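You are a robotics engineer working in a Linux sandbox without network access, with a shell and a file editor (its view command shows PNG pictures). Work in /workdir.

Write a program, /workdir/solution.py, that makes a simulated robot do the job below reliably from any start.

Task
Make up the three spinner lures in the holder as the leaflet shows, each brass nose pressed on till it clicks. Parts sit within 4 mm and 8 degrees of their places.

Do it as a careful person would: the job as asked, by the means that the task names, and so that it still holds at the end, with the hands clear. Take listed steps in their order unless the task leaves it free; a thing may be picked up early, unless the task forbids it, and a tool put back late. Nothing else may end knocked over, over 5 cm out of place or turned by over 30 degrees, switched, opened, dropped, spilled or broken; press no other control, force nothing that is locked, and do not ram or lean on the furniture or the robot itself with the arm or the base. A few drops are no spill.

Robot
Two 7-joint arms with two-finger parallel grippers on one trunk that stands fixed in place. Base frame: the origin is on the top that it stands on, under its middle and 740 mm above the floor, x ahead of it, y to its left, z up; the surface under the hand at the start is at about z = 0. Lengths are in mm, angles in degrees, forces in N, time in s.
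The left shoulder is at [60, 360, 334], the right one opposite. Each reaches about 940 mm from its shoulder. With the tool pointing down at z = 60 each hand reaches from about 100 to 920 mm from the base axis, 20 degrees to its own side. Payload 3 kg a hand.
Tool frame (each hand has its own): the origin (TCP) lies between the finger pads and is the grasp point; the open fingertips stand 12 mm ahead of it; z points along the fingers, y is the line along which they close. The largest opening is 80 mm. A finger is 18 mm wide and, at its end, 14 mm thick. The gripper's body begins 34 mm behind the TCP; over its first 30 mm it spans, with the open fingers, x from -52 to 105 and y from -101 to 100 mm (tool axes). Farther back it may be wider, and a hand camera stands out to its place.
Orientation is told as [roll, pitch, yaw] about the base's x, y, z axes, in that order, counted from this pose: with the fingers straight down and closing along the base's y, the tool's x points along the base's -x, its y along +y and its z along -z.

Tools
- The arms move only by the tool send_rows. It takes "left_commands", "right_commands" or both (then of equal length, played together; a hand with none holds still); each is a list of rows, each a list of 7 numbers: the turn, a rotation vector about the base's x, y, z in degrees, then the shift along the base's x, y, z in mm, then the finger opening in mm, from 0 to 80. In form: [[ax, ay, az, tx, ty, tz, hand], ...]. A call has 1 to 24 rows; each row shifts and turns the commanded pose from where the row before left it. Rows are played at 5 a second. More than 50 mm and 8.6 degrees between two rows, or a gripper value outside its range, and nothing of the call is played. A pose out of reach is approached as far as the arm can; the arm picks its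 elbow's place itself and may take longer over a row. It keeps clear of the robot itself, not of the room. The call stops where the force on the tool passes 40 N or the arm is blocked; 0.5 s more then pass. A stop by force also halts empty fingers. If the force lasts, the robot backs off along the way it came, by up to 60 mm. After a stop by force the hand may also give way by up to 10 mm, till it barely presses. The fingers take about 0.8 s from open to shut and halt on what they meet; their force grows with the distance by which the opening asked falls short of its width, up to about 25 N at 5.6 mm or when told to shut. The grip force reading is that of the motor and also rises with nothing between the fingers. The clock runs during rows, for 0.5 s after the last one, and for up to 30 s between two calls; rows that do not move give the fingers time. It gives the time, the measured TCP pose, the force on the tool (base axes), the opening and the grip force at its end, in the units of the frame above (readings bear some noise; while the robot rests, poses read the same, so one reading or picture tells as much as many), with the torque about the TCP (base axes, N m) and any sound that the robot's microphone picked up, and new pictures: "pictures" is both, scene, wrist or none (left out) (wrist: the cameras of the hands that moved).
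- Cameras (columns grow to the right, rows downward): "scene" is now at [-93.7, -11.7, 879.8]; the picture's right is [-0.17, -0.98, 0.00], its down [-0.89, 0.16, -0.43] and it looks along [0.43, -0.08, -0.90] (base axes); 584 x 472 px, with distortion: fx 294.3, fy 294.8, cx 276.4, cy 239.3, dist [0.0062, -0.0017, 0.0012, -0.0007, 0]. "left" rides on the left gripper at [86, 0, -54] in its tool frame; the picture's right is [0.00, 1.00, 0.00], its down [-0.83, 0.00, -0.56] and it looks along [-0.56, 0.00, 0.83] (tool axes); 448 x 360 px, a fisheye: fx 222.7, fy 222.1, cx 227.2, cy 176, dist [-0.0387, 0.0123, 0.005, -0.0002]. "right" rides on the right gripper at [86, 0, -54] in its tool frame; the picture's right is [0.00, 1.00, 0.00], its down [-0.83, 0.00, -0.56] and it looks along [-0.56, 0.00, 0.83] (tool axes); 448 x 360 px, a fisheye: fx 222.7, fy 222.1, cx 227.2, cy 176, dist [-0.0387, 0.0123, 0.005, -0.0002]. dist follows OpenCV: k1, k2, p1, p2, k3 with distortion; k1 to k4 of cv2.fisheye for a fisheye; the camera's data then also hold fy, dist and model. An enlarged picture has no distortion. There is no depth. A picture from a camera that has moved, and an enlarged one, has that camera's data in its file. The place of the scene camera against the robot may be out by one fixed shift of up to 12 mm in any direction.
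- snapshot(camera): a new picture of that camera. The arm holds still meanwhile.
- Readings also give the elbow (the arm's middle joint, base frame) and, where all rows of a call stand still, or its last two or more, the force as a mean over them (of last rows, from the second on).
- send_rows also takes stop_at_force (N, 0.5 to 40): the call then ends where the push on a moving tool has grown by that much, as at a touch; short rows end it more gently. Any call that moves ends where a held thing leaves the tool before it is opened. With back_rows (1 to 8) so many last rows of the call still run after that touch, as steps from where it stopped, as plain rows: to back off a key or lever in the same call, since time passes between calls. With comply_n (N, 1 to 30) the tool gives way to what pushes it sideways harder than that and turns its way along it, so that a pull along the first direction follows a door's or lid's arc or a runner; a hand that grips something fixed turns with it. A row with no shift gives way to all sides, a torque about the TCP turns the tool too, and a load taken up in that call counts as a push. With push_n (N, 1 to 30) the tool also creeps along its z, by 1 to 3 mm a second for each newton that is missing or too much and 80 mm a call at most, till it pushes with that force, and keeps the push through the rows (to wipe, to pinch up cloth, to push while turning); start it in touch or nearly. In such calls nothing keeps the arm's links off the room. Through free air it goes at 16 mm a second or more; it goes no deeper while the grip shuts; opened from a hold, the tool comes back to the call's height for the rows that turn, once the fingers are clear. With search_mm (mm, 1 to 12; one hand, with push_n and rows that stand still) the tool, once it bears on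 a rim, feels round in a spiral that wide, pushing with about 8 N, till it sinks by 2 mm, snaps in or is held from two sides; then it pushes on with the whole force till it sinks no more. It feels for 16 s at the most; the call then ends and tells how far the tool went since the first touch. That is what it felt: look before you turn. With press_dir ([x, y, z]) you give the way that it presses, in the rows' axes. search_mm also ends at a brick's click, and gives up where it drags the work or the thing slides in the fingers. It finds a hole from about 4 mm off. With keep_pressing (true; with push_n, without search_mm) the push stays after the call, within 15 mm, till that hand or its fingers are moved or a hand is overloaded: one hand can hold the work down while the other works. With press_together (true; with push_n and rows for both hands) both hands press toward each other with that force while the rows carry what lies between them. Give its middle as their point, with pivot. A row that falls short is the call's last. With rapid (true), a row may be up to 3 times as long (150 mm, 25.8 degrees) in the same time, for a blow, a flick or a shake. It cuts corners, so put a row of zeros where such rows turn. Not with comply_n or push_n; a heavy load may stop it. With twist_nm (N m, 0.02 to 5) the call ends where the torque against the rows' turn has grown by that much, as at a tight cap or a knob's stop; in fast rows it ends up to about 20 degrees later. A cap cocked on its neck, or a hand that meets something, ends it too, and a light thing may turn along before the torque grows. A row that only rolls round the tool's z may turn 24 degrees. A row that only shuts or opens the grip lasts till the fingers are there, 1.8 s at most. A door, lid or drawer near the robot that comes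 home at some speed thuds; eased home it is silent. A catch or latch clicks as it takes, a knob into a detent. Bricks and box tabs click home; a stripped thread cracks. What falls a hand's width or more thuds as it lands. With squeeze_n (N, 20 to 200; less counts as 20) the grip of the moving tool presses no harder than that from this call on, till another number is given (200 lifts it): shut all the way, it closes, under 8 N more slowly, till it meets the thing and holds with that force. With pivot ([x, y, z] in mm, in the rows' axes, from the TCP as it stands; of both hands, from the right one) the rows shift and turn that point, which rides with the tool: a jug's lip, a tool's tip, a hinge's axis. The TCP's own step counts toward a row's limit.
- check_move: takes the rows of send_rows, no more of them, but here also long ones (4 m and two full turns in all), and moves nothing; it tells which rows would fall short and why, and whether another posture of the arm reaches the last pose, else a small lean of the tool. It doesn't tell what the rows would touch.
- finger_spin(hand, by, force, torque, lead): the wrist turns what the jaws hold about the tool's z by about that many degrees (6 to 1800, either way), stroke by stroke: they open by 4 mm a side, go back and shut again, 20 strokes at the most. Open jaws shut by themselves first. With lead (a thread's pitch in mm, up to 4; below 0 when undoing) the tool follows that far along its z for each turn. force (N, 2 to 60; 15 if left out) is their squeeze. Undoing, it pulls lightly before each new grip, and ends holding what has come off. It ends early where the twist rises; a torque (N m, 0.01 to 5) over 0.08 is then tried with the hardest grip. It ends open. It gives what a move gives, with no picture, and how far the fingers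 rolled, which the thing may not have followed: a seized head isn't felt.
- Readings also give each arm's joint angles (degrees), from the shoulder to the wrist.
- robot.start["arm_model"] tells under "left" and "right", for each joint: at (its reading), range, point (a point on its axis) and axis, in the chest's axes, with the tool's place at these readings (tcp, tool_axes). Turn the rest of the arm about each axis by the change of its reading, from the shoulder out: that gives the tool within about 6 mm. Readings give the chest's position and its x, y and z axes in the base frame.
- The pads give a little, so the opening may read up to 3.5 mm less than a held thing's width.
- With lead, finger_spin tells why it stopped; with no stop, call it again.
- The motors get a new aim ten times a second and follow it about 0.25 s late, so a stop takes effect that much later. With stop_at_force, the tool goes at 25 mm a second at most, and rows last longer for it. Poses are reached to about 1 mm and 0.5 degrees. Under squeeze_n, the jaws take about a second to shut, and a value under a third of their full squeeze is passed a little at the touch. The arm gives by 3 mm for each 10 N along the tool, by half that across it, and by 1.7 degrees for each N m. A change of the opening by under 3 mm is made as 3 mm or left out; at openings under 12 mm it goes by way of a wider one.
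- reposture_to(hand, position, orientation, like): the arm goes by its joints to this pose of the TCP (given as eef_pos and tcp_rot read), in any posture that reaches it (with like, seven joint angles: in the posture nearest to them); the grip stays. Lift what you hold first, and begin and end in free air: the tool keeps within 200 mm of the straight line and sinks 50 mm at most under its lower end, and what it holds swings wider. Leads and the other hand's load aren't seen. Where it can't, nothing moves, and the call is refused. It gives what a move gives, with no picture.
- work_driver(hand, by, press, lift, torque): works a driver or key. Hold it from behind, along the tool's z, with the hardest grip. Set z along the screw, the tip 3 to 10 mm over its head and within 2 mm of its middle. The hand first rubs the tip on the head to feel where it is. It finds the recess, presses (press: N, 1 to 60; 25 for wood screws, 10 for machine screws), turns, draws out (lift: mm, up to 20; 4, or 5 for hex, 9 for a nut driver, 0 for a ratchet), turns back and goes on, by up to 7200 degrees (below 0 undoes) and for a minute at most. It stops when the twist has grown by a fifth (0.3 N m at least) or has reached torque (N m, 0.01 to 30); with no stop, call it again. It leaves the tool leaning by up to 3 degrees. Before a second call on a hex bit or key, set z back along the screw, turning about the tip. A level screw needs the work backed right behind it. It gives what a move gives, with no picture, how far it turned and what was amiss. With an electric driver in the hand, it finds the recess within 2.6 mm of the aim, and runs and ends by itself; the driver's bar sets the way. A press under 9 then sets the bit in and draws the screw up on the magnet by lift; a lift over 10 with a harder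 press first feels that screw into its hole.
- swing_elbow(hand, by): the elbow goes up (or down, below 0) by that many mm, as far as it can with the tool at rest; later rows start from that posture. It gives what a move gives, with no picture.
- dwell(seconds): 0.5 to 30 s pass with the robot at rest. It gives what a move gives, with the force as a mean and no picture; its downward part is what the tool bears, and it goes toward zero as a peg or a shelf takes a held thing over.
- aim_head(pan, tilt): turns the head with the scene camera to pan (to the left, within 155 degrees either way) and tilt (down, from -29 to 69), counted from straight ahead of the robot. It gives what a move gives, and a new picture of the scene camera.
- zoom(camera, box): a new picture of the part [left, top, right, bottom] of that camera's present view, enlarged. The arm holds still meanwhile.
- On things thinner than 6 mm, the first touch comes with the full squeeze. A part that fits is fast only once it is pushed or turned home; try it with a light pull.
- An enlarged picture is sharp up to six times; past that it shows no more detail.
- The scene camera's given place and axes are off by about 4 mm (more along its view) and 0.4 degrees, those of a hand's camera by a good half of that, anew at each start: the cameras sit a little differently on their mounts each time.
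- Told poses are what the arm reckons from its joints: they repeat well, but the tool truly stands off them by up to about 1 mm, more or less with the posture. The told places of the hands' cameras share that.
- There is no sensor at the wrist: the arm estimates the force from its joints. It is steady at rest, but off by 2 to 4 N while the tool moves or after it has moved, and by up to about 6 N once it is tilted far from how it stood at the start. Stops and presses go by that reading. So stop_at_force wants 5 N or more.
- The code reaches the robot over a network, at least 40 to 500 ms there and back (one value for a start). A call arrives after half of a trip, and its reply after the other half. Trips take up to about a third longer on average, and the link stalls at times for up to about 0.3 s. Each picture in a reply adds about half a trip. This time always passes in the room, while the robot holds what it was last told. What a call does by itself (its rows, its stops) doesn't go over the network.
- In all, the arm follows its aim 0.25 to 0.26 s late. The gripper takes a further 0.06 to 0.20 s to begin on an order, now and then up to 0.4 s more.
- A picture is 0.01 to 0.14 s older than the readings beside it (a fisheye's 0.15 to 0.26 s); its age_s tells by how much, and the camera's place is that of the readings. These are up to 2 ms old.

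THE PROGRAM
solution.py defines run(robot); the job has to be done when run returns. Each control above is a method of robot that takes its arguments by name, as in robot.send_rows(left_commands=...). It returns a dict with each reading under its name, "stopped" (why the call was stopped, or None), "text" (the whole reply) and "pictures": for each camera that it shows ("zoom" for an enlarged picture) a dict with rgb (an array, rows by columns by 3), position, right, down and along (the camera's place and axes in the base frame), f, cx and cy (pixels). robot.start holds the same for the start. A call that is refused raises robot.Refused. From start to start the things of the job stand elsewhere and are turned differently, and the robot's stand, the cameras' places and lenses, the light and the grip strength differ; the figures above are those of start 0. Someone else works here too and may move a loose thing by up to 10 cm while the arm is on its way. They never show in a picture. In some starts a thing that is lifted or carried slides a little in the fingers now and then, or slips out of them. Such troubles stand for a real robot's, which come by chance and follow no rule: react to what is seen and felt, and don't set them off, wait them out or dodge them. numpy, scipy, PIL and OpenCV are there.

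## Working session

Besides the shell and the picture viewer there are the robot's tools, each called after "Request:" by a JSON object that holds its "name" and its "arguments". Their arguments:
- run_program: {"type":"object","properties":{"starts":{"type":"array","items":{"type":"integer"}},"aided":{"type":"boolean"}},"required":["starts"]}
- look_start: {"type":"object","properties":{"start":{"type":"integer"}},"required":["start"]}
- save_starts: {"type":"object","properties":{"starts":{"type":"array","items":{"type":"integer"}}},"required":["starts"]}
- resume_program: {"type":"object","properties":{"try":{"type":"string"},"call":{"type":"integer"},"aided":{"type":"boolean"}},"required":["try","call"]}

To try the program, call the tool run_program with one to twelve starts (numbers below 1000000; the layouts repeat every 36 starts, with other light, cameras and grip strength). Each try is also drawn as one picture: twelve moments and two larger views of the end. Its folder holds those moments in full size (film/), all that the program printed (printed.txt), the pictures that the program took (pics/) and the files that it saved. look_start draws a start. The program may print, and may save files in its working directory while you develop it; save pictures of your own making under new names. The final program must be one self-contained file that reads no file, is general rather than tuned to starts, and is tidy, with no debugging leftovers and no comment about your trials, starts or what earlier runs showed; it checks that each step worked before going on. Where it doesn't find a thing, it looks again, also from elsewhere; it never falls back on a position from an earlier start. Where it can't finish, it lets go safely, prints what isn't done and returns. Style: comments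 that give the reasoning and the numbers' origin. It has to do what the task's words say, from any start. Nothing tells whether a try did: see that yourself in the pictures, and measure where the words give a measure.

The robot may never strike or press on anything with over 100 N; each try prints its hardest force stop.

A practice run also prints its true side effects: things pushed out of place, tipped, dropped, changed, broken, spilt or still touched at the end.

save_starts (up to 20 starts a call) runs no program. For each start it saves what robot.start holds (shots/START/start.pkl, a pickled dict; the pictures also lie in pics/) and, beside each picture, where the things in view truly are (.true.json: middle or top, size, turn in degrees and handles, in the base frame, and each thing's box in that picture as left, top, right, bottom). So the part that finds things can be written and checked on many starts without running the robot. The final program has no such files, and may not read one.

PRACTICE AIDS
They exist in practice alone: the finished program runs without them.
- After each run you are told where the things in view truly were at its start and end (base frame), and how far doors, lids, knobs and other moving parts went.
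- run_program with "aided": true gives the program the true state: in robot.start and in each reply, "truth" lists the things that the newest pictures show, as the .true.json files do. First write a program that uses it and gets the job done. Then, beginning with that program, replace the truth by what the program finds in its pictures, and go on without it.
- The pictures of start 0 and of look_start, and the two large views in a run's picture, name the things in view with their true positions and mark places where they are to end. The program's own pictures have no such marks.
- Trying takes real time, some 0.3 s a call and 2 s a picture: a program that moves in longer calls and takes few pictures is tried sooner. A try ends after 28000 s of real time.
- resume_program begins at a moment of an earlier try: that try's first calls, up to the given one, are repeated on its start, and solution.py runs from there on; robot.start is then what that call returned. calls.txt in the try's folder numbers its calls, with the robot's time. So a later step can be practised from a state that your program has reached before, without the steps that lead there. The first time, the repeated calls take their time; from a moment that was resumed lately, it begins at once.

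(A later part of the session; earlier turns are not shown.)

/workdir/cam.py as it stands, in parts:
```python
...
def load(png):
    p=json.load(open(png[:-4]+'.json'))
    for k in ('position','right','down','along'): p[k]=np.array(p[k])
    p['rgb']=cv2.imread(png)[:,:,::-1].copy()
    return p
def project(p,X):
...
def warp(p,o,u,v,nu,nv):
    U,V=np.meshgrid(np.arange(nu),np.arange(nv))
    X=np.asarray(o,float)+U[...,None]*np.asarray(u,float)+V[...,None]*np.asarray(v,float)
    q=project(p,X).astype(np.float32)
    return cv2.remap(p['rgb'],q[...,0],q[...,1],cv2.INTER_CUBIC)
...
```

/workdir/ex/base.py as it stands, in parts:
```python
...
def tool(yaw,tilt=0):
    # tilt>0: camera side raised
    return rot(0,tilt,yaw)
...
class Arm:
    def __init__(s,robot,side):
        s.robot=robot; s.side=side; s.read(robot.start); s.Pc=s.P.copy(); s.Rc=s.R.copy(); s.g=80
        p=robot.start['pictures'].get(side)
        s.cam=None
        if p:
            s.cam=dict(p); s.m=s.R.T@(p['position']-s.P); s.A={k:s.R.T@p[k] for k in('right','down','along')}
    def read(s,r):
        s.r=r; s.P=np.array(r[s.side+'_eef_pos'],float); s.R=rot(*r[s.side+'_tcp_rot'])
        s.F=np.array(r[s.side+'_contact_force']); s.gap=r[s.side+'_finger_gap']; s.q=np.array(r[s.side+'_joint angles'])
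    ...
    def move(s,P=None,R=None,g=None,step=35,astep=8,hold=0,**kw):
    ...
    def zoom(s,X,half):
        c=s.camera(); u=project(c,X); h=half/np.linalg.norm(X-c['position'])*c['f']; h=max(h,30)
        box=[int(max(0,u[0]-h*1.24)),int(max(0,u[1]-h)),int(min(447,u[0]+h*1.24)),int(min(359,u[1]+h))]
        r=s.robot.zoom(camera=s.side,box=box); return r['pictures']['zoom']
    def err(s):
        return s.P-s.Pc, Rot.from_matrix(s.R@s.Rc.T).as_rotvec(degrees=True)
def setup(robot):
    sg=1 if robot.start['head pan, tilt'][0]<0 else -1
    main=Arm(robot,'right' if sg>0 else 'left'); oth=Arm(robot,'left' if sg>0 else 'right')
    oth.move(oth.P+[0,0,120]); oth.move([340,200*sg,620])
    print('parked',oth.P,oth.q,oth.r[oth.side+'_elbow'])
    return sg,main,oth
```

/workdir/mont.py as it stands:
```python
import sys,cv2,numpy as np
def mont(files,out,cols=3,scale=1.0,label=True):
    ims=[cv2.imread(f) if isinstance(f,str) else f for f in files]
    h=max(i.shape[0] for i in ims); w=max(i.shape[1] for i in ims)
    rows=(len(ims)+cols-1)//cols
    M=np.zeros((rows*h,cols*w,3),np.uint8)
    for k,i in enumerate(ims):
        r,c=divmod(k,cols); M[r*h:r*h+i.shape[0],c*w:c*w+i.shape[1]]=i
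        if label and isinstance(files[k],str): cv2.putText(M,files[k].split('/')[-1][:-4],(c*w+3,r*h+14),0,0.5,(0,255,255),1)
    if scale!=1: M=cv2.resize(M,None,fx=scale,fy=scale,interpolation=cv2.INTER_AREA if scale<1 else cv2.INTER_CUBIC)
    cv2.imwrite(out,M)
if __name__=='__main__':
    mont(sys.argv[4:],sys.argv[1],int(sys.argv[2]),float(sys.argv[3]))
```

```bash
cd /workdir; cut -c1-700 runs/007_start0/printed.txt; cat > an1.py <<'E'
from cam import *
from scipy.optimize import least_squares
from scipy.spatial.transform import Rotation as Rot
np.set_printoptions(precision=2,suppress=True,linewidth=160)
log=pickle.load(open('runs/007_start0/log.pkl','rb'))
obs=[]
for a,z in log:
    g=cv2.GaussianBlur(z['rgb'].astype(np.float32).mean(2),(0,0),1)
    w=(g>0.5*(np.median(g)+np.percentile(g,99.5))).astype(np.uint8)
    u=project(z,[477,-222,8.])
    cs,h=cv2.findContours(w,cv2.RETR_EXTERNAL,cv2.CHAIN_APPROX_NONE)
    cs=[c for c in cs if cv2.contourArea(c)>500]
    c=min(cs,key=lambda c:np.linalg.norm(c[:,0].mean(0)-u))
    m=np.zeros_like(w); cv2.fillConvexPoly(m,cv2.convexHull(c),1); m=cv2.erode(m,np.ones((9,9)))
    top=np.percentile(g[m>0],90)
    hole=((g<top*0.8)&(m>0)).astype(np.uint8)
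    cs,h=cv2.findContours(hole,cv2.RETR_EXTERNAL,cv2.CHAIN_APPROX_NONE)
    u=project(z,[477,-222,11.])
    cs=[c for c in cs if len(c)>30]
    if not cs: continue
    c=min(cs,key=lambda c:np.linalg.norm(c[:,0].mean(0)-u))
    e=cv2.fitEllipse(c)
    obs.append((a,z,np.array(e[0]),e[1]))
def res(x,mode,show=False):
    out=[]
    for a,z,u,e in obs:
        C=np.stack([z['right'],z['down'],z['along']],1); pos=z['position']
        if mode>0:
            P,R=(a[0],a[1]) if mode==1 else (a[2],a[3])
            C=R@np.array([[0,1,0],[-.829,0,-.559],[-.559,0,.829]]).T; pos=P+R@[86,0,-54]
        pos=pos+C@x[3:6]; C=C@Rot.from_rotvec(x[6:9],degrees=True).as_matrix()
        d=C.T@(x[:3]-pos); r=(np.array([z['cx'],z['cy']])+z['f']*d[:2]/d[2]-u)*d[2]/z['f']
        out.append(r)
        if show: print(r,np.array(e)*d[2]/z['f'],a[0]-a[2],a[1].T@(z['position']-a[0]))
    return np.r_[np.ravel(out),x[3:6]*.02,x[6:9]*.2]
for mode in (0,1,2):
    s=least_squares(res,np.r_[477,-222,11,np.zeros(6)],args=(mode,),loss='soft_l1',f_scale=.2)
    r=res(s.x,mode,mode==0)[:-6].reshape(-1,2); print(mode,s.x,r[:22].std(0),r[22:].std(0))
E
python3 an1.py
```

```text
parked [338.8 200.  619.9] [ 24.7 -35.    2.9 108.7   1.8 106.   27.6] [-45.1, 404.0, 640.0]
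dict_keys(['stopped', 'text', '5.78 times; it has an f, cx and cy of its own', 'truth', 'pictures'])
cmd [ 498.69 -167.75  122.64] read [ 498.5 -167.8  122.6] [ 436.8 -228.1  178.3] 0.205
    [ 498.6 -167.9  122.7] [-0.1, 0.1, 44.9] [ 18.7  10.4   4.8 141.6  -2.   28.1 -19.8] 
    [ 498.6 -167.9  122.7] [-0.1, 0.1, 44.9] [ 18.7  10.4   4.8 141.6  -2.   28.1 -19.8] [ 436.8 -228.1  178.3]
cmd [ 493.25 -250.05  157.51] read [ 492.8 -250.5  157.5] [ 431.  -311.   212.7] 0.22
    [ 492.8 -250.4  157.4] [0.0, -0.1, 45.0] [ 12.8   0.9   1.4 147.6   0.   31.4 -30.8] 
    [ 492.8 -250.4  157.4] [0.0, -0.1, 45.0] [ 12.8   0.9   1.4 147.6   0.   31.4 -30.8] [ 431.  -310.9  212.7]
cmd [ 529.05 -202.4   142.74] read [ 528.8 -202.6  142.9] [ 467.1 -263.1  198.2] 0.224
    [ 528.7 -202.7  142.9] [0.0, -0.1, 45.0] [ 15.1   9.5   3.3 138.7  -1.   31.8 -25.7] 
    [ 528.7 -202.7  142.9] [0.0, -0.1, 45.0] [ 15.1   9.5   3.3 138.7  -1.   31.8 -25.7] [ 467.1 -263.2  198.2]
cmd [ 558.38 -185.29  121.11] read [ 557.6 -185.5  120.6] [ 496.  -246.   175.9] 0.234
    [ 557.6 -185.5  120.7] [0.0, -0.1, 45.0] [ 15.8  16.7   3.4 132.1  -1.9  31.2 -24.4] 
    [ 557.6 -185.5  120.7] [0.0, -0.1, 45.0] [ 15.8  16.7   3.4 132.1  -1.9  31.2 -24.4] [ 496. -246.  176.]
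cmd [ 499.66 -174.92  137.24] read [ 498.9 -175.7  137.6] [ 437.1 -236.1  193.1] 0.22
    [ 499.  -175.7  137.7] [0.0, -0.1, 45.0] [ 16.6   7.8   6.  142.3  -1.6  29.9 -21.1] 
    [ 499.  -175.8  137.7] [0.0, -0.1, 45.0] [ 16.6   7.8   6.  142.3  -1.6  29.9 -21.1] [ 437.1 -236.1  193.1]
cmd [ 499.33 -175.62  137.14] read [ 499.  -175.8  137.7] [ 437.1 -236.1  193.1] 0.21
    [ 499.  -175.8  137.7] [0.0, -0.1, 45.0] [ 16.6   7.8   6.  142.3  -1.6  29.9 -21.1] 
    [ 499.  -175.7  137.7] [0.0, -0.1, 45.0] [ 16.6   7.8   6.  142.3  -1.6  29.9 -21.1] [ 437.2 -236.2  193.1]
cmd [ 499.14 -176.22  136.32] read [ 498.9 -176.8  136.4] [ 437.2 -237.2  191.6] 0.223
    [ 498.9 -176.7  136.4] [0.0, -0.1, 45.0] [ 16.5   7.9   5.9 142.4  -1.6  29.7 -21.2] 
    [ 498.9 -176.7  136.4] [0.0, -0.1, 45.0] [ 16.5   7.9   5.9 142.4  -1.6  29.7 -21.2] [ 437.2 -237.2  191.6]
{'stopped': None, 'text': "right hand would fall short: row 14, 15, 16, 17, 18, 19, 20 (row 14: the arm would meet the robot's body; short by 12.0 mm and 0.0 degrees; no clear posture reaches the last pose from here)", 'right hand would fall short': "row 14, 15, 16, 17, 18, 19, 20 (row 14: the arm would meet the robot's body; short by 12.0 mm and 0.0 degrees; no clear posture reaches the last pose from here)", 'truth': [{'name': 'yellow lure body', 'centre': [454.0, -154.0, 49.0], 'size': [14.0, 14.0, 90.0], 'yaw': -44.0, 'tilt': 0, 'foot_top_z': [4.0, 94.0]}, {'name': 'big red bead', 'centre': [602.0, -190.0, 7.0], 'size': [16.0, 16.0, 14.0], 'yaw': 43.0, 'tilt': 0, 'foot_top_z': [0.0, 14.0
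[ 0.18 -0.01] [3.67 4.1 ] [-0.19 -0.05 -0.04] [ 86.37   0.84 -55.55]
[-0.16  0.12] [3.4  3.71] [-0.45 -0.45 -0.01] [ 86.38   0.92 -55.35]
[-0.01  0.02] [3.72 4.1 ] [-0.25 -0.2   0.16] [ 86.31   0.85 -55.45]
[-0.11 -0.12] [3.73 4.61] [-0.78 -0.21 -0.51] [ 86.34   0.78 -55.3 ]
[0.04 0.22] [3.66 4.52] [-0.08 -0.44 -0.29] [ 86.38   1.06 -55.45]
[-0.12  0.05] [3.42 3.8 ] [-0.33 -0.27 -0.06] [ 86.31   0.99 -55.45]
[0.18 0.02] [3.58 3.7 ] [-0.75  0.31 -0.53] [ 86.31   0.71 -55.65]
[-0.1   0.02] [3.41 3.62] [ 0.02 -0.15 -0.69] [ 86.38   1.2  -55.55]
[ 0.01 -0.  ] [3.76 4.11] [-0.02  0.13 -0.29] [ 86.24   0.92 -55.35]
[ 0.03 -0.12] [3.8  4.63] [-0.1  -0.26 -0.72] [ 86.2    0.78 -55.2 ]
[-0.09  0.05] [3.74 4.14] [-0.06 -0.46 -0.  ] [ 86.38   1.06 -55.35]
[0.09 0.02] [3.77 4.21] [-0.44 -0.25 -0.41] [ 86.45   0.71 -55.65]
[-0.1  -0.05] [3.62 4.04] [ 0.08 -0.14  0.14] [ 86.31   0.99 -55.55]
[0.06 0.19] [3.66 3.77] [-0.09 -0.77 -0.17] [ 86.45   0.99 -55.45]
[-0.12 -0.17] [3.73 4.06] [-0.49 -0.31 -0.16] [ 86.17   0.99 -55.45]
[-0.08  0.01] [3.7  4.03] [-0.76 -0.78  0.36] [ 86.31   0.99 -55.65]
[-0.1  0. ] [3.72 4.02] [-0.33 -0.18  0.56] [ 86.31   1.13 -55.55]
[ 0.1  -0.08] [3.73 4.02] [-0.24 -0.58  0.08] [ 86.24   0.92 -55.35]
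[0.02 0.02] [3.71 4.  ] [-0.64 -0.26  0.25] [ 86.17   0.85 -55.55]
[-0.08 -0.13] [3.72 4.04] [-0.12 -0.27  0.45] [ 86.24   1.2  -55.45]
[0.03 0.17] [3.72 4.02] [-0.32 -0.39 -0.37] [ 86.24   0.92 -55.65]
[0.07 0.1 ] [3.73 4.03] [-0.15 -0.86 -0.69] [ 86.17   0.85 -55.55]
[ 0.05 -0.06] [3.62 3.77] [-0.42 -0.74  0.18] [ 84.91   0.61 -55.25]
[-0.   -0.05] [3.57 3.75] [-0.34 -0.78 -0.44] [ 84.85   0.7  -55.7 ]
[0.02 0.15] [3.6  3.82] [ 0.05 -0.98  0.1 ] [ 84.72   0.82 -55.5 ]
[ 0.08 -0.08] [3.64 3.92] [ 0.44 -0.94  0.34] [ 85.15   0.94 -55.75]
[0.08 0.14] [3.67 3.72] [ 0.08 -0.86  0.32] [ 85.01   0.77 -55.41]
[-0.16 -0.07] [3.56 3.71] [ 0.38 -0.84 -0.13] [ 84.99   1.03 -55.2 ]
[-0.16  0.05] [3.68 4.11] [ 0.77 -0.6  -0.34] [ 86.58  -0.44 -55.4 ]
[ 0.07 -0.  ] [3.71 4.22] [ 1.23 -1.12 -0.34] [ 86.23   0.89 -55.8 ]
[ 0.02 -0.03] [3.7 3.8] [ 1.3  -0.86 -0.68] [ 86.74  -0.53 -55.3 ]
[-0.05 -0.01] [3.67 3.8 ] [ 1.14 -1.23 -0.74] [ 86.05   1.25 -55.45]
[-0.   -0.09] [3.56 3.68] [ 0.5  -0.89 -0.82] [ 86.66  -0.18 -55.63]
[0.06 0.13] [3.8  3.94] [ 0.82 -0.19 -0.68] [ 85.57   1.1  -55.32]
[0.14 0.  ] [3.73 3.84] [ 0.97 -0.82 -0.22] [ 85.9    1.22 -55.06]
[ 0.01 -0.06] [3.57 3.82] [ 1.26 -0.83 -0.32] [ 84.83   0.84 -55.22]
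[-0.08 -0.22] [3.75 4.16] [ 0.91 -0.23 -0.01] [ 85.25   1.02 -55.54]
[ 0.29 -0.08] [3.78 3.94] [ 1.35 -0.09  0.09] [ 86.82  -0.85 -55.3 ]
[-0.09  0.01] [3.79 3.85] [ 0.83 -0.97 -0.45] [ 87.18  -0.23 -54.47]
[0.07 0.01] [3.68 3.8 ] [ 1.58 -0.5  -0.68] [ 86.74   1.3  -55.  ]
0 [ 475.36 -222.34   11.41   -0.96   -0.42    1.98   -0.08    0.41    0.26] [0.1 0.1] [0.1  0.09]
1 [ 476.43 -222.85   10.7    -1.45   -0.31    1.82   -0.43    0.53    0.22] [0.09 0.12] [0.16 0.11]
2 [ 475.86 -222.15   11.29    2.26   -1.66    0.33   -0.96   -0.21   -0.32] [0.25 0.24] [0.63 0.34]
```

```bash
cd /workdir; cat > an2.py <<'E'
from cam import *
from mont import mont
from scipy.spatial.transform import Rotation as Rot
def fix(z,x=[-0.96,-0.42,1.98,-0.08,0.41,0.26]):
    C=np.stack([z['right'],z['down'],z['along']],1); z['position']=z['position']+C@x[:3]; C=C@Rot.from_rotvec(x[3:],degrees=True).as_matrix()
    z['right'],z['down'],z['along']=C.T; return z
def grid(im,s,o,st):
    im=im.copy(); H,W=im.shape[:2]
    for a in range(-400,400,st):
        x=int(round((a-o[0])/s)); y=int(round((a-o[1])/s))
        cv2.line(im,(x,0),(x,8),(0,255,0),1); cv2.line(im,(0,y),(8,y),(0,255,0),1)
        cv2.putText(im,str(a),(x+1,20),0,.35,(0,255,255),1); cv2.putText(im,str(a),(10,y+3),0,.35,(0,255,255),1)
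        for b in range(-400,400,st): cv2.circle(im,(x,int(round((b-o[1])/s))),1,(0,255,0),-1)
    return im
if __name__=='__main__':
    n=np.array([1,1,0])/2**.5; w=np.array([1,-1,0])/2**.5; up=np.array([0,0,1.])
    a=fix(load('runs/006_start0/pics/022_zoom.png')); b=fix(load('runs/006_start0/pics/025_zoom.png'))
    ims=[]
    for z in (22,25,28):
        o=np.array([360,-220,z])-w*100+n*60
        A=warp(a,o,w*.25,-n*.25,800,480); B=warp(b,o,w*.25,-n*.25,800,480)
        ims.append(grid(np.dstack([A[...,1],B[...,1],B[...,1]]),.25,(-100,-60),10))
    c=fix(load('runs/006_start0/pics/026_zoom.png'))
    X=np.array([417,-118,0.]); v=X-c['position']; v[2]=0; v/=np.linalg.norm(v); l=np.cross(v,up)
    ims.append(grid(warp(c,X-l*40+up*100,l*.2,-up*.2,800,480)[:,:,::-1],.2,(-40,-100),5))
    mont(ims,'v/m.png',2)
E
python3 an2.py
```

```text
(no output)
```

View /workdir/v/m.png

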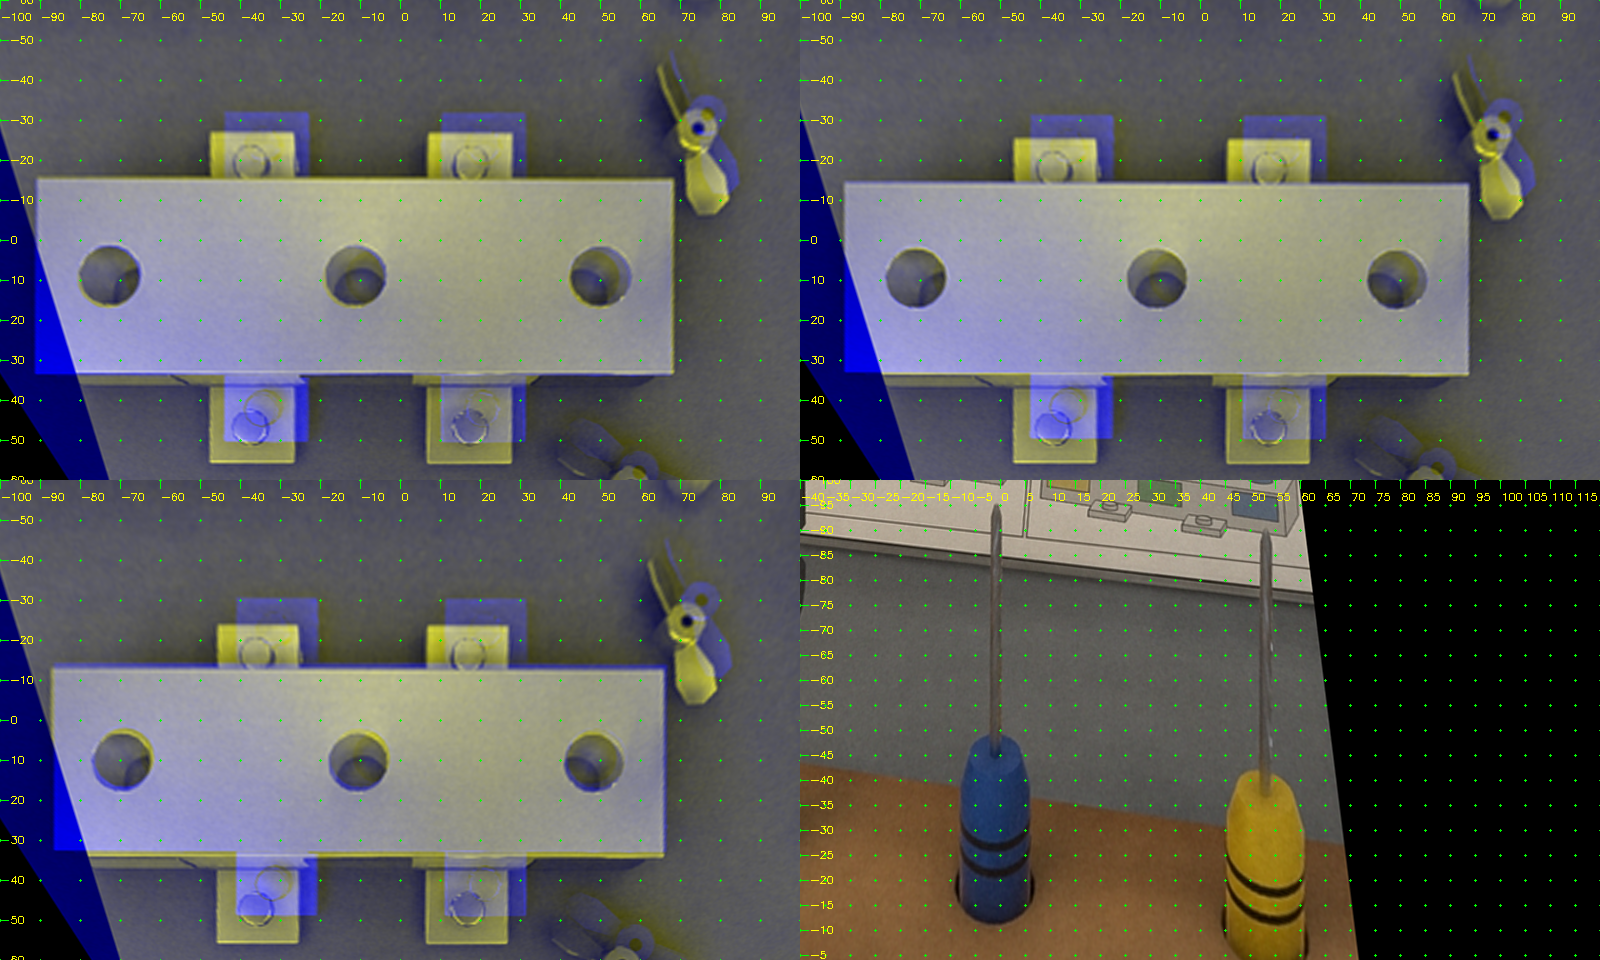

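```bash
cd /workdir; cat > ex/e4.py <<'E'
def show(A,tag): print(tag,'P',A.P,'err',A.err()[0],'F',A.F,'gap',A.gap,A.r[A.side+'_grasp_force'],[ (k,v) for k,v in A.r.items() if 'sound' in k])
def tr(r,name): 
    for t in r['truth']:
        if name in t['name']: print('   truth',t['name'],t['centre'],t['yaw'],t['tilt'],t['foot_top_z'])
def run(robot):
    sg,A,B=setup(robot)
    n=np.array([1,1,0])/2**.5; w=np.array([1,-1,0])/2**.5; up=np.array([0,0,1.])
    H=np.array([345.9,-219.65,0])
    A.move([450,-260,250],tool(45))
    for name,X,k in (('yellow',[453.5,-154,0],-1),('green',[380,-81,0],0),('blue',[416.5,-118,0],1)):
        X=np.array(X,float); h=H+w*60*k
        A.move(X+up*130,g=20); A.move(X+up*72,hold=2); A.zoom(X+up*60,50)
        A.move(g=0,hold=4); show(A,'grip')
        A.move(X+up*110,hold=2); show(A,'lift'); A.zoom(A.P-up*35,50); A.zoom(A.P-up*55,25)
        A.move(h+up*170); A.move(h+up*97,hold=2); A.zoom(h+up*30,25); show(A,'over')
        r=A.move(h+up*68,step=4,stop_at_force=6); show(A,'in'); A.zoom(h+up*40,40); tr(A.move(hold=1,pictures='wrist'),name+' lure')
        A.move(g=20,hold=3); r=A.move(h+up*130,pictures='wrist'); tr(r,name+' lure')
    A.move(H+up*125,hold=2); A.zoom(H+up*60,70)
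E
cat ex/base.py ex/e4.py > solution.py
```

```text
(no output)
```

Request:
{"name": "run_program", "arguments": {"starts": [0], "aided": true}}

```text
start 0: the program ran to its end; ended at 64 s after 50 calls; force stops 0; side effects: none; picture: runs/008_start0/film.png
truly, at the start (base frame, mm): yellow lure body middle [454.0, -154.0, 49.0], turned -44.0 degrees; big red bead middle [602.0, -190.0, 7.0], turned 43.0 degrees; gold propeller middle [315.0, 41.0, 5.0], turned 32.0 degrees; small black bead middle [359.0, -1.0, 6.0], turned 41.0 degrees; green lure body middle [380.0, -81.0, 49.0], turned -44.0 degrees; big orange bead middle [103.0, -70.0, 7.0], turned 78.0 degrees; silver propeller middle [441.0, -252.0, 5.0], turned -116.0 degrees; small white bead middle [477.0, -222.0, 6.0], turned 151.0 degrees; blue lure body middle [417.0, -118.0, 49.0], turned -44.0 degrees; big pink bead middle [202.0, -143.0, 7.0], turned -101.0 degrees; gold propeller middle [361.0, -307.0, 5.0], turned 105.0 degrees; brass nose middle [569.0, -155.0, 7.0], turned 32.0 degrees; brass nose middle [147.0, -130.0, 7.0], turned -33.0 degrees; brass nose middle [695.0, -427.0, 7.0], turned 179.0 degrees; leaflet middle [640.0, -13.0, 133.0], turned -45.0 degrees; bead board middle [548.0, -350.0, 9.0], turned -45.0 degrees
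truly, at the end (base frame, mm): yellow lure body middle [304.0, -177.0, 51.0], turned -43.0 degrees; big red bead middle [602.0, -190.0, 7.0], turned 43.0 degrees; gold propeller middle [315.0, 41.0, 5.0], turned 32.0 degrees; small black bead middle [359.0, -1.0, 6.0], turned 41.0 degrees; green lure body middle [380.0, -82.0, 49.0], turned -39.0 degrees; big orange bead middle [103.0, -70.0, 7.0], turned 78.0 degrees; silver propeller middle [441.0, -252.0, 5.0], turned -116.0 degrees; small white bead middle [477.0, -222.0, 6.0], turned 151.0 degrees; blue lure body middle [389.0, -262.0, 51.0], turned -44.0 degrees; big pink bead middle [202.0, -143.0, 7.0], turned -101.0 degrees; gold propeller middle [361.0, -307.0, 5.0], turned 105.0 degrees; brass nose middle [569.0, -155.0, 7.0], turned 32.0 degrees; brass nose middle [147.0, -130.0, 7.0], turned -33.0 degrees; brass nose middle [695.0, -427.0, 7.0], turned 179.0 degrees; lure body rack middle [417.0, -118.0, 9.0], turned -44.0 degrees; bead board middle [216.0, -18.0, 9.0], turned -45.0 degrees
parked [338.8 200.  619.9] [ 24.7 -35.    2.9 108.7   1.8 106.   27.6] [-45.1, 404.0, 640.0]
grip P [ 453.5 -154.1   72.3] err [ 0.  -0.1  0.3] F [-0.3  0.1 -0.1] gap 1.7 24.9 []
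lift P [ 453.3 -154.1  109.9] err [-0.2 -0.1 -0.1] F [ 0.3  0.4 -1.5] gap 1.7 25.2 []
over P [ 303.4 -177.2   97.8] err [-0.07  0.02  0.8 ] F [ 0.3  0.  -1.9] gap 1.7 25.0 []
STOP stopped in row 8 (right hand): the force on the tool changed by as much as was asked; the commanded pose now lies on the row's line, as far along as the tool got
in P [ 303.1 -177.1   74.6] err [0. 0. 0.] F [-0.4  1.4 -1. ] gap 1.7 25.2 []
   truth yellow lure body [304.0, -177.0, 51.0] -43.0 1 [6.0, 96.0]
   truth yellow lure body [304.0, -177.0, 51.0] -43.0 0 [6.0, 96.0]
grip P [379.9 -80.6  72.1] err [-0.1  0.4  0.1] F [ 0.   0.4 -0.9] gap 1.7 24.7 []
STOP stopped in row 4 (right hand): the held thing left the tool; the commanded pose is now the measured one
lift P [380.3 -80.9 109.9] err [0. 0. 0.] F [-0.2  1.  -0.5] gap 0.0 19.2 []
over P [ 345.9 -220.2   96.4] err [-0.   -0.55 -0.6 ] F [-0.6 -0.3 -0.1] gap 0.0 19.7 []
in P [ 345.9 -219.5   68.4] err [-0.    0.15  0.4 ] F [-0.1  1.  -0.6] gap 0.0 19.2 []
   truth green lure body [380.0, -82.0, 49.0] -39.0 0 [4.0, 94.0]
   truth green lure body [380.0, -82.0, 49.0] -39.0 0 [4.0, 94.0]
grip P [ 416.  -118.1   72.2] err [-0.5 -0.1  0.2] F [ 0.   0.5 -0.3] gap 1.7 24.8 []
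lift P [ 416.3 -118.4  110.3] err [-0.2 -0.4  0.3] F [-0.6  0.  -2.8] gap 1.7 25.6 []
over P [ 388.3 -262.3   96.8] err [-0.03 -0.22 -0.2 ] F [ 0.4  0.1 -1.2] gap 1.7 24.5 []
STOP stopped in row 8 (right hand): the force on the tool changed by as much as was asked; the commanded pose now lies on the row's line, as far along as the tool got
in P [ 388.7 -262.    74.2] err [0. 0. 0.] F [-0.1  0.   0.6] gap 1.7 25.4 []
   truth blue lure body [389.0, -261.0, 51.0] -44.0 0 [6.0, 96.0]
   truth blue lure body [389.0, -262.0, 51.0] -44.0 0 [6.0, 96.0]
```

```bash
cd /workdir; python3 mont.py v/m.png 5 0.8 runs/008_start0/pics/*_zoom.png
```

```text
(no output)
```

View /workdir/v/m.png

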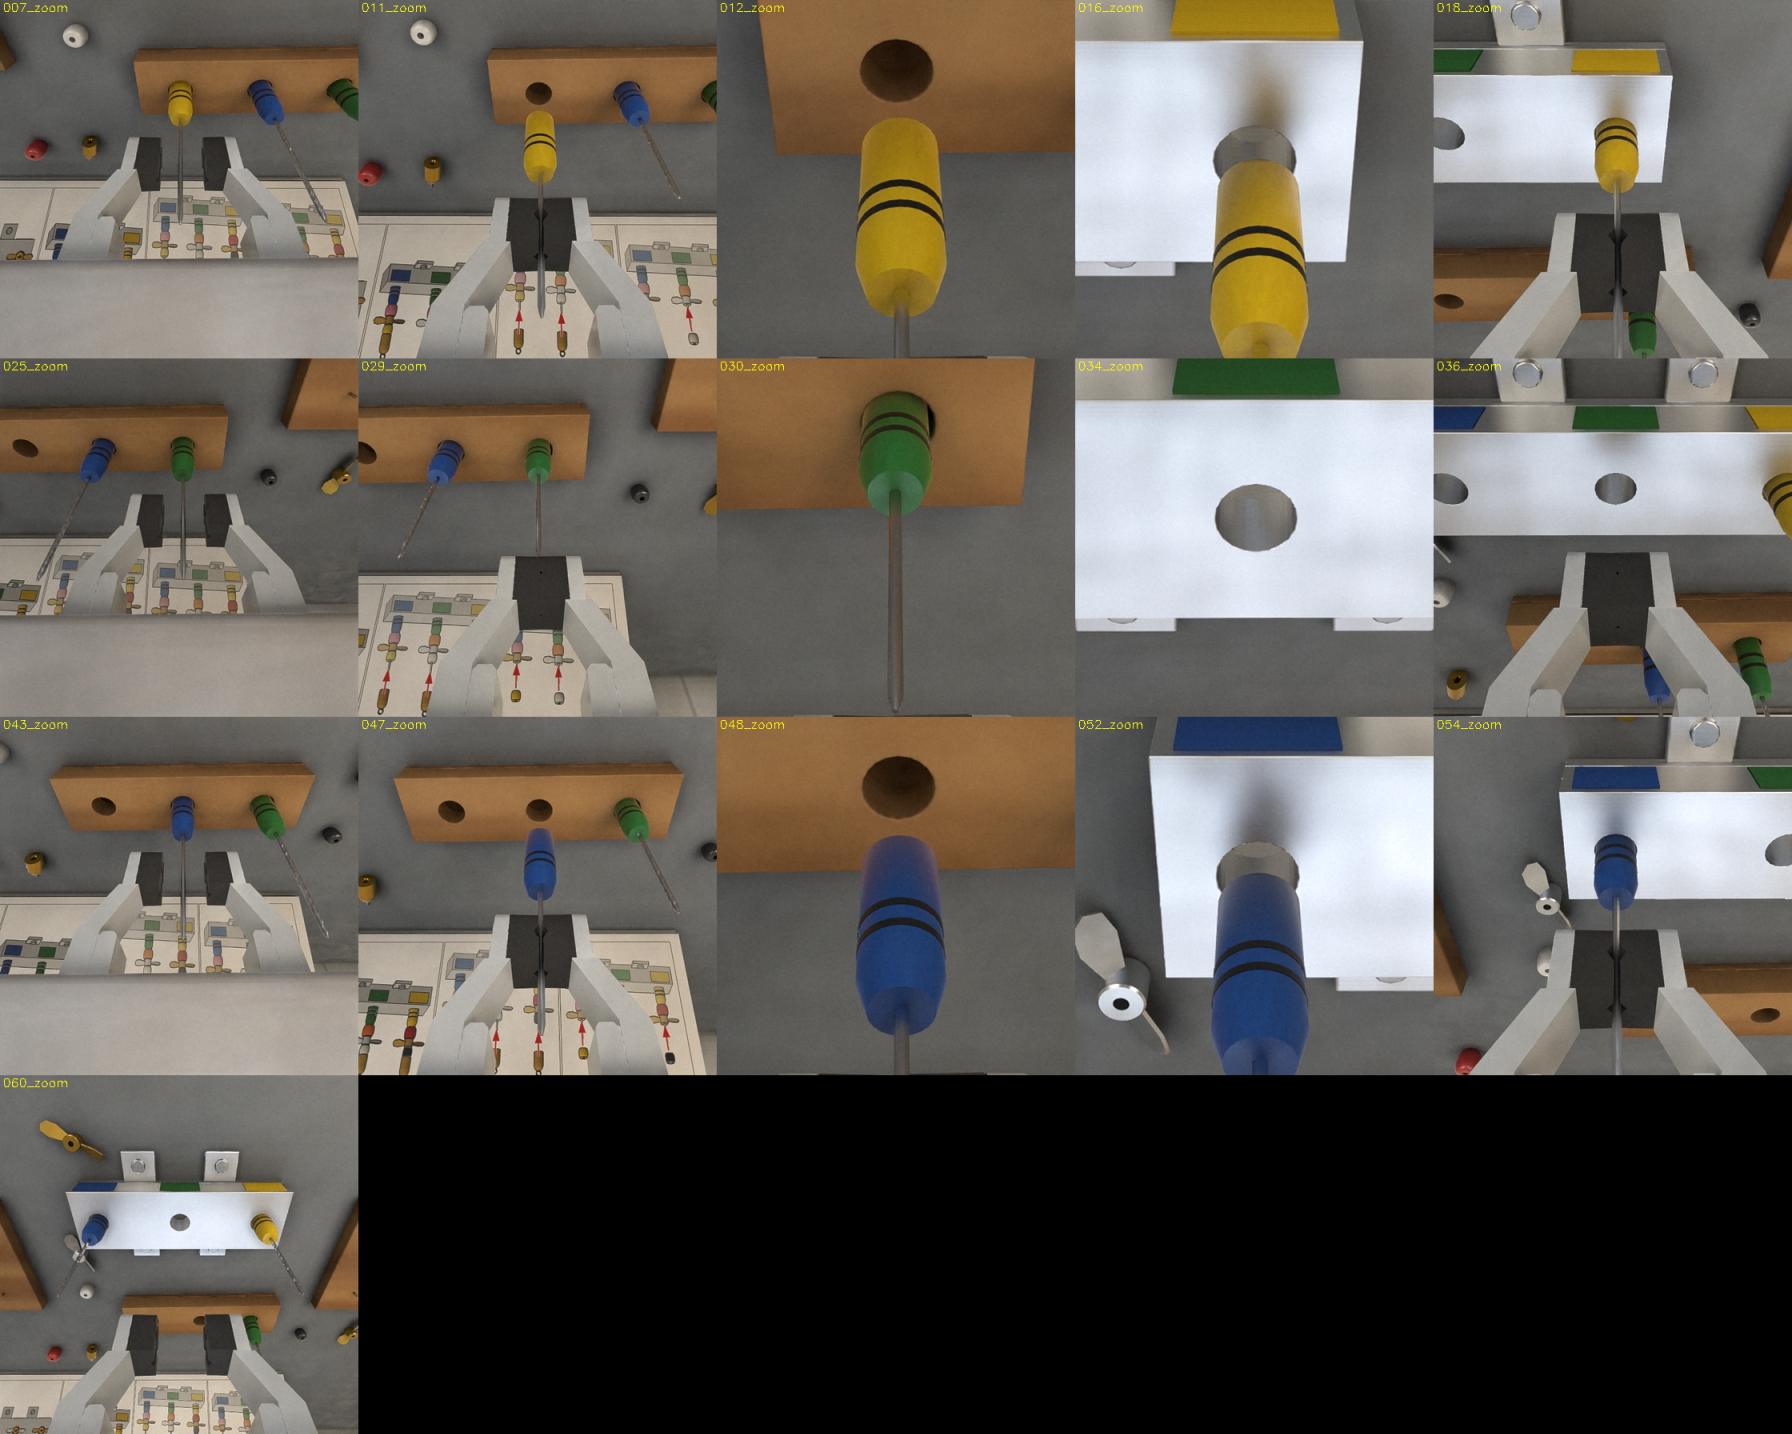

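```bash
cd /workdir; tail -3 runs/008_start0/calls.txt; python3 - <<'E'
s=open('ex/base.py').read()
s=s.replace("p=robot.start['pictures'].get(side)","p=robot.start['pictures'].get(side) or robot.snapshot(camera=side)['pictures'][side]")
s+='''
def show(A,tag): print(tag,'P',A.P,'err',A.err()[0],'F',A.F,'gap',A.gap,A.r[A.side+'_grasp_force'],[l for l in A.r['text'].split('\\n') if 'sound' in l or 'click' in l or 'hear' in l])
def tr(r,name):
    for t in r['truth']:
        if name in t['name']: print('   truth',t['name'],t['centre'],t['yaw'],t['tilt'],t['foot_top_z'])
n=np.array([1,1,0])/2**.5; w=np.array([1,-1,0])/2**.5; up=np.array([0,0,1.])
'''
open('ex/base.py','w').write(s)
E
cat > ex/e5.py <<'E'
def run(robot):
    A=Arm(robot,'right'); A.g=20
    H=np.array([345.9,-219.65,0])
    for name,X,k in (('green',[379.5,-81.5,0],0),):
        X=np.array(X,float); h=H+w*60*k
        A.move(X+up*130,tool(45),g=20); A.move(X+up*72,hold=2)
        A.move(g=0,hold=4); show(A,'grip')
        A.move(X+up*110,hold=2); show(A,'lift')
        A.move(h+up*170); A.move(h+up*97,hold=2); show(A,'over')
        r=A.move(h+up*68,step=4,stop_at_force=6); show(A,'in')
        A.move(g=20,hold=3); r=A.move(h+up*130,pictures='wrist'); tr(r,name+' lure')
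    for name,X,k,yaw,yaw2,zc,seat in (('red',[601.5,-190,0],-1,45,45,7,46),('gold prop',[360.5,-307,0],-1,105,135,5,60),('black',[358.5,-1,0],-1,45,45,5.5,70),('pink',[201.5,-143,0],1,45,45,7,46)):
        X=np.array(X,float); h=H+w*60*k
        A.move(X+up*140,tool(yaw),g=30); A.move(X+up*40,hold=2); A.zoom(X+up*zc,25)
        A.move(X+up*13.5,step=10,hold=2); A.zoom(X+up*zc,25)
        A.move(g=0,hold=4); show(A,'grip '+name); A.zoom(X+up*zc,25)
        A.move(X+up*140,hold=2); show(A,'lift'); A.zoom(A.P-up*7,20)
        A.move(h+up*140,tool(yaw2)); A.move(h+up*114,hold=2); A.zoom(h+up*98,25); show(A,'over')
        r=A.move(h+up*85,step=4,stop_at_force=6); show(A,'in'); A.zoom(h+up*85,25)
        A.move(h+up*max(72,seat+13.5),step=4,stop_at_force=6); show(A,'in2')
        A.move(g=30,hold=3); r=A.move(h+up*130,pictures='wrist'); tr(r,name); A.zoom(h+up*70,35)
E
cat ex/base.py ex/e5.py > solution.py
```

```text
48 62.0 s send_rows
49 63.6 s send_rows
50 63.8 s zoom
```

Request:
{"name": "resume_program", "arguments": {"try": "008_start0", "call": 49, "aided": true}}

```text
start 0: the program ran to its end; ended at 170 s after 82 calls; force stops 0; side effects: none; picture: runs/009_start0/film.png
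truly, at the start (base frame, mm): yellow lure body middle [454.0, -154.0, 49.0], turned -44.0 degrees; big red bead middle [602.0, -190.0, 7.0], turned 43.0 degrees; gold propeller middle [315.0, 41.0, 5.0], turned 32.0 degrees; small black bead middle [359.0, -1.0, 6.0], turned 41.0 degrees; green lure body middle [380.0, -81.0, 49.0], turned -44.0 degrees; big orange bead middle [103.0, -70.0, 7.0], turned 78.0 degrees; silver propeller middle [441.0, -252.0, 5.0], turned -116.0 degrees; small white bead middle [477.0, -222.0, 6.0], turned 151.0 degrees; blue lure body middle [417.0, -118.0, 49.0], turned -44.0 degrees; big pink bead middle [202.0, -143.0, 7.0], turned -101.0 degrees; gold propeller middle [361.0, -307.0, 5.0], turned 105.0 degrees; brass nose middle [569.0, -155.0, 7.0], turned 32.0 degrees; brass nose middle [147.0, -130.0, 7.0], turned -33.0 degrees; brass nose middle [695.0, -427.0, 7.0], turned 179.0 degrees; leaflet middle [640.0, -13.0, 133.0], turned -45.0 degrees; bead board middle [548.0, -350.0, 9.0], turned -45.0 degrees
truly, at the end (base frame, mm): yellow lure body middle [304.0, -177.0, 51.0], turned -43.0 degrees; big red bead middle [304.0, -176.0, 53.0], turned 42.0 degrees; gold propeller middle [315.0, 41.0, 5.0], turned 32.0 degrees; small black bead middle [304.0, -176.0, 76.0], turned 41.0 degrees; green lure body middle [346.0, -220.0, 51.0], turned -38.0 degrees; big orange bead middle [103.0, -70.0, 7.0], turned 78.0 degrees; silver propeller middle [441.0, -252.0, 5.0], turned -116.0 degrees; small white bead middle [477.0, -222.0, 6.0], turned 151.0 degrees; blue lure body middle [389.0, -262.0, 51.0], turned -44.0 degrees; big pink bead middle [298.0, -202.0, 31.0], turned -128.0 degrees; gold propeller middle [303.0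, -177.0, 65.0], turned 135.0 degrees; small yellow bead middle [47.0, -69.0, 6.0], turned 79.0 degrees; brass nose middle [569.0, -155.0, 7.0], turned 32.0 degrees; brass nose middle [147.0, -130.0, 7.0], turned -33.0 degrees; brass nose middle [695.0, -427.0, 7.0], turned 179.0 degrees; lure body rack middle [417.0, -118.0, 9.0], turned -44.0 degrees
  -219.3   97. ] err [0.1  0.35 0.  ] F [ 0.7  0.2 -0.5] gap 1.7 25.3 []
STOP stopped in row 8 (right hand): the force on the tool changed by as much as was asked; the commanded pose now lies on the row's line, as far along as the tool got
in P [ 346.9 -219.1   74.1] err [0. 0. 0.] F [-0.6  0.3  1.8] gap 1.7 25.0 []
   truth green lure body [346.0, -220.0, 51.0] -38.0 0 [6.0, 96.0]
grip red P [ 600.9 -190.2   13.7] err [-0.6 -0.2  0.2] F [ 0.3  0.6 -0.4] gap 15.2 25.2 []
lift P [ 600.7 -191.   140.1] err [-0.8 -1.   0.1] F [ 0.4  0.6 -1.4] gap 15.2 24.8 []
over P [ 302.6 -177.8  113.5] err [-0.87 -0.58 -0.5 ] F [-0.5 -0.3 -0.9] gap 15.2 24.7 []
in P [ 303.4 -178.    85.4] err [-0.07 -0.78  0.4 ] F [-0.3 -0.9 -0.1] gap 15.2 24.5 []
in2 P [ 303.2 -177.8   72.7] err [-0.27 -0.58  0.7 ] F [-0.3  0.5  0.7] gap 15.2 25.3 []
   truth big red bead [304.0, -176.0, 53.0] 42.0 0 [46.0, 60.0]
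grip gold prop P [ 360.4 -308.1   13.7] err [-0.1 -1.1  0.2] F [ 0.3 -0.1  0.3] gap 10.6 25.4 []
lift P [ 360.  -307.1  139.7] err [-0.5 -0.1 -0.3] F [ 0.1  0.4 -0.9] gap 10.6 25.2 []
over P [ 303.  -177.3  113.8] err [-0.47 -0.08 -0.2 ] F [-0.4  0.4 -0.2] gap 10.6 25.0 []
in P [ 302.8 -177.4   84.9] err [-0.67 -0.18 -0.1 ] F [ 0.3  0.3 -1. ] gap 10.6 24.9 []
in2 P [ 303.1 -177.5   73.6] err [-0.37 -0.28  0.1 ] F [ 0.   0.9 -0.4] gap 10.6 25.3 []
   truth gold propeller [315.0, 41.0, 5.0] 32.0 0 [0.0, 10.0]
   truth gold propeller [303.0, -177.0, 65.0] 135.0 0 [60.0, 70.0]
grip black P [357.7  -1.5  13.5] err [-0.8 -0.5  0. ] F [0.3 0.8 0. ] gap 12.2 24.2 []
lift P [358.7  -1.3 139.5] err [ 0.2 -0.3 -0.5] F [ 0.5  0.2 -1.9] gap 12.2 24.7 []
over P [ 303.2 -177.6  114.1] err [-0.27 -0.38  0.1 ] F [-0.8  0.1 -0.5] gap 12.2 25.3 []
in P [ 302.9 -177.    85.4] err [-0.57  0.22  0.4 ] F [ 0.  -0.5 -1.4] gap 12.2 25.2 []
in2 P [ 303.3 -177.1   83.9] err [-0.17  0.12  0.4 ] F [-0.1  0.2  0.9] gap 12.2 25.0 []
   truth small black bead [304.0, -176.0, 76.0] 41.0 0 [70.0, 81.0]
grip pink P [ 200.9 -143.7   13.9] err [-0.6 -0.7  0.4] F [0.3 0.5 1. ] gap 14.9 24.9 []
lift P [ 200.5 -143.   139.5] err [-1.   0.  -0.5] F [-1.2  0.3 -1.8] gap 14.9 25.6 []
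over P [ 308.5 -211.9  113.7] err [-79.83  50.18  -0.3 ] F [-0.1  0.6  0.4] gap 14.9 24.7 []
in P [ 309.  -211.8   84.9] err [-79.33  50.28  -0.1 ] F [ 0.3 -0.7 -0.5] gap 14.9 24.5 []
in2 P [ 309.  -211.9   72.4] err [-79.33  50.18   0.4 ] F [ 0.3 -0.6 -0.6] gap 14.9 25.2 []
   truth big pink bead [298.0, -202.0, 31.0] -128.0 90 [21.0, 42.0]
```

```bash
cd /workdir; python3 mont.py v/m.png 7 0.6 runs/009_start0/pics/*_zoom.png; ls runs/009_start0/pics/*_zoom.png | wc -l
```

```text
28
```

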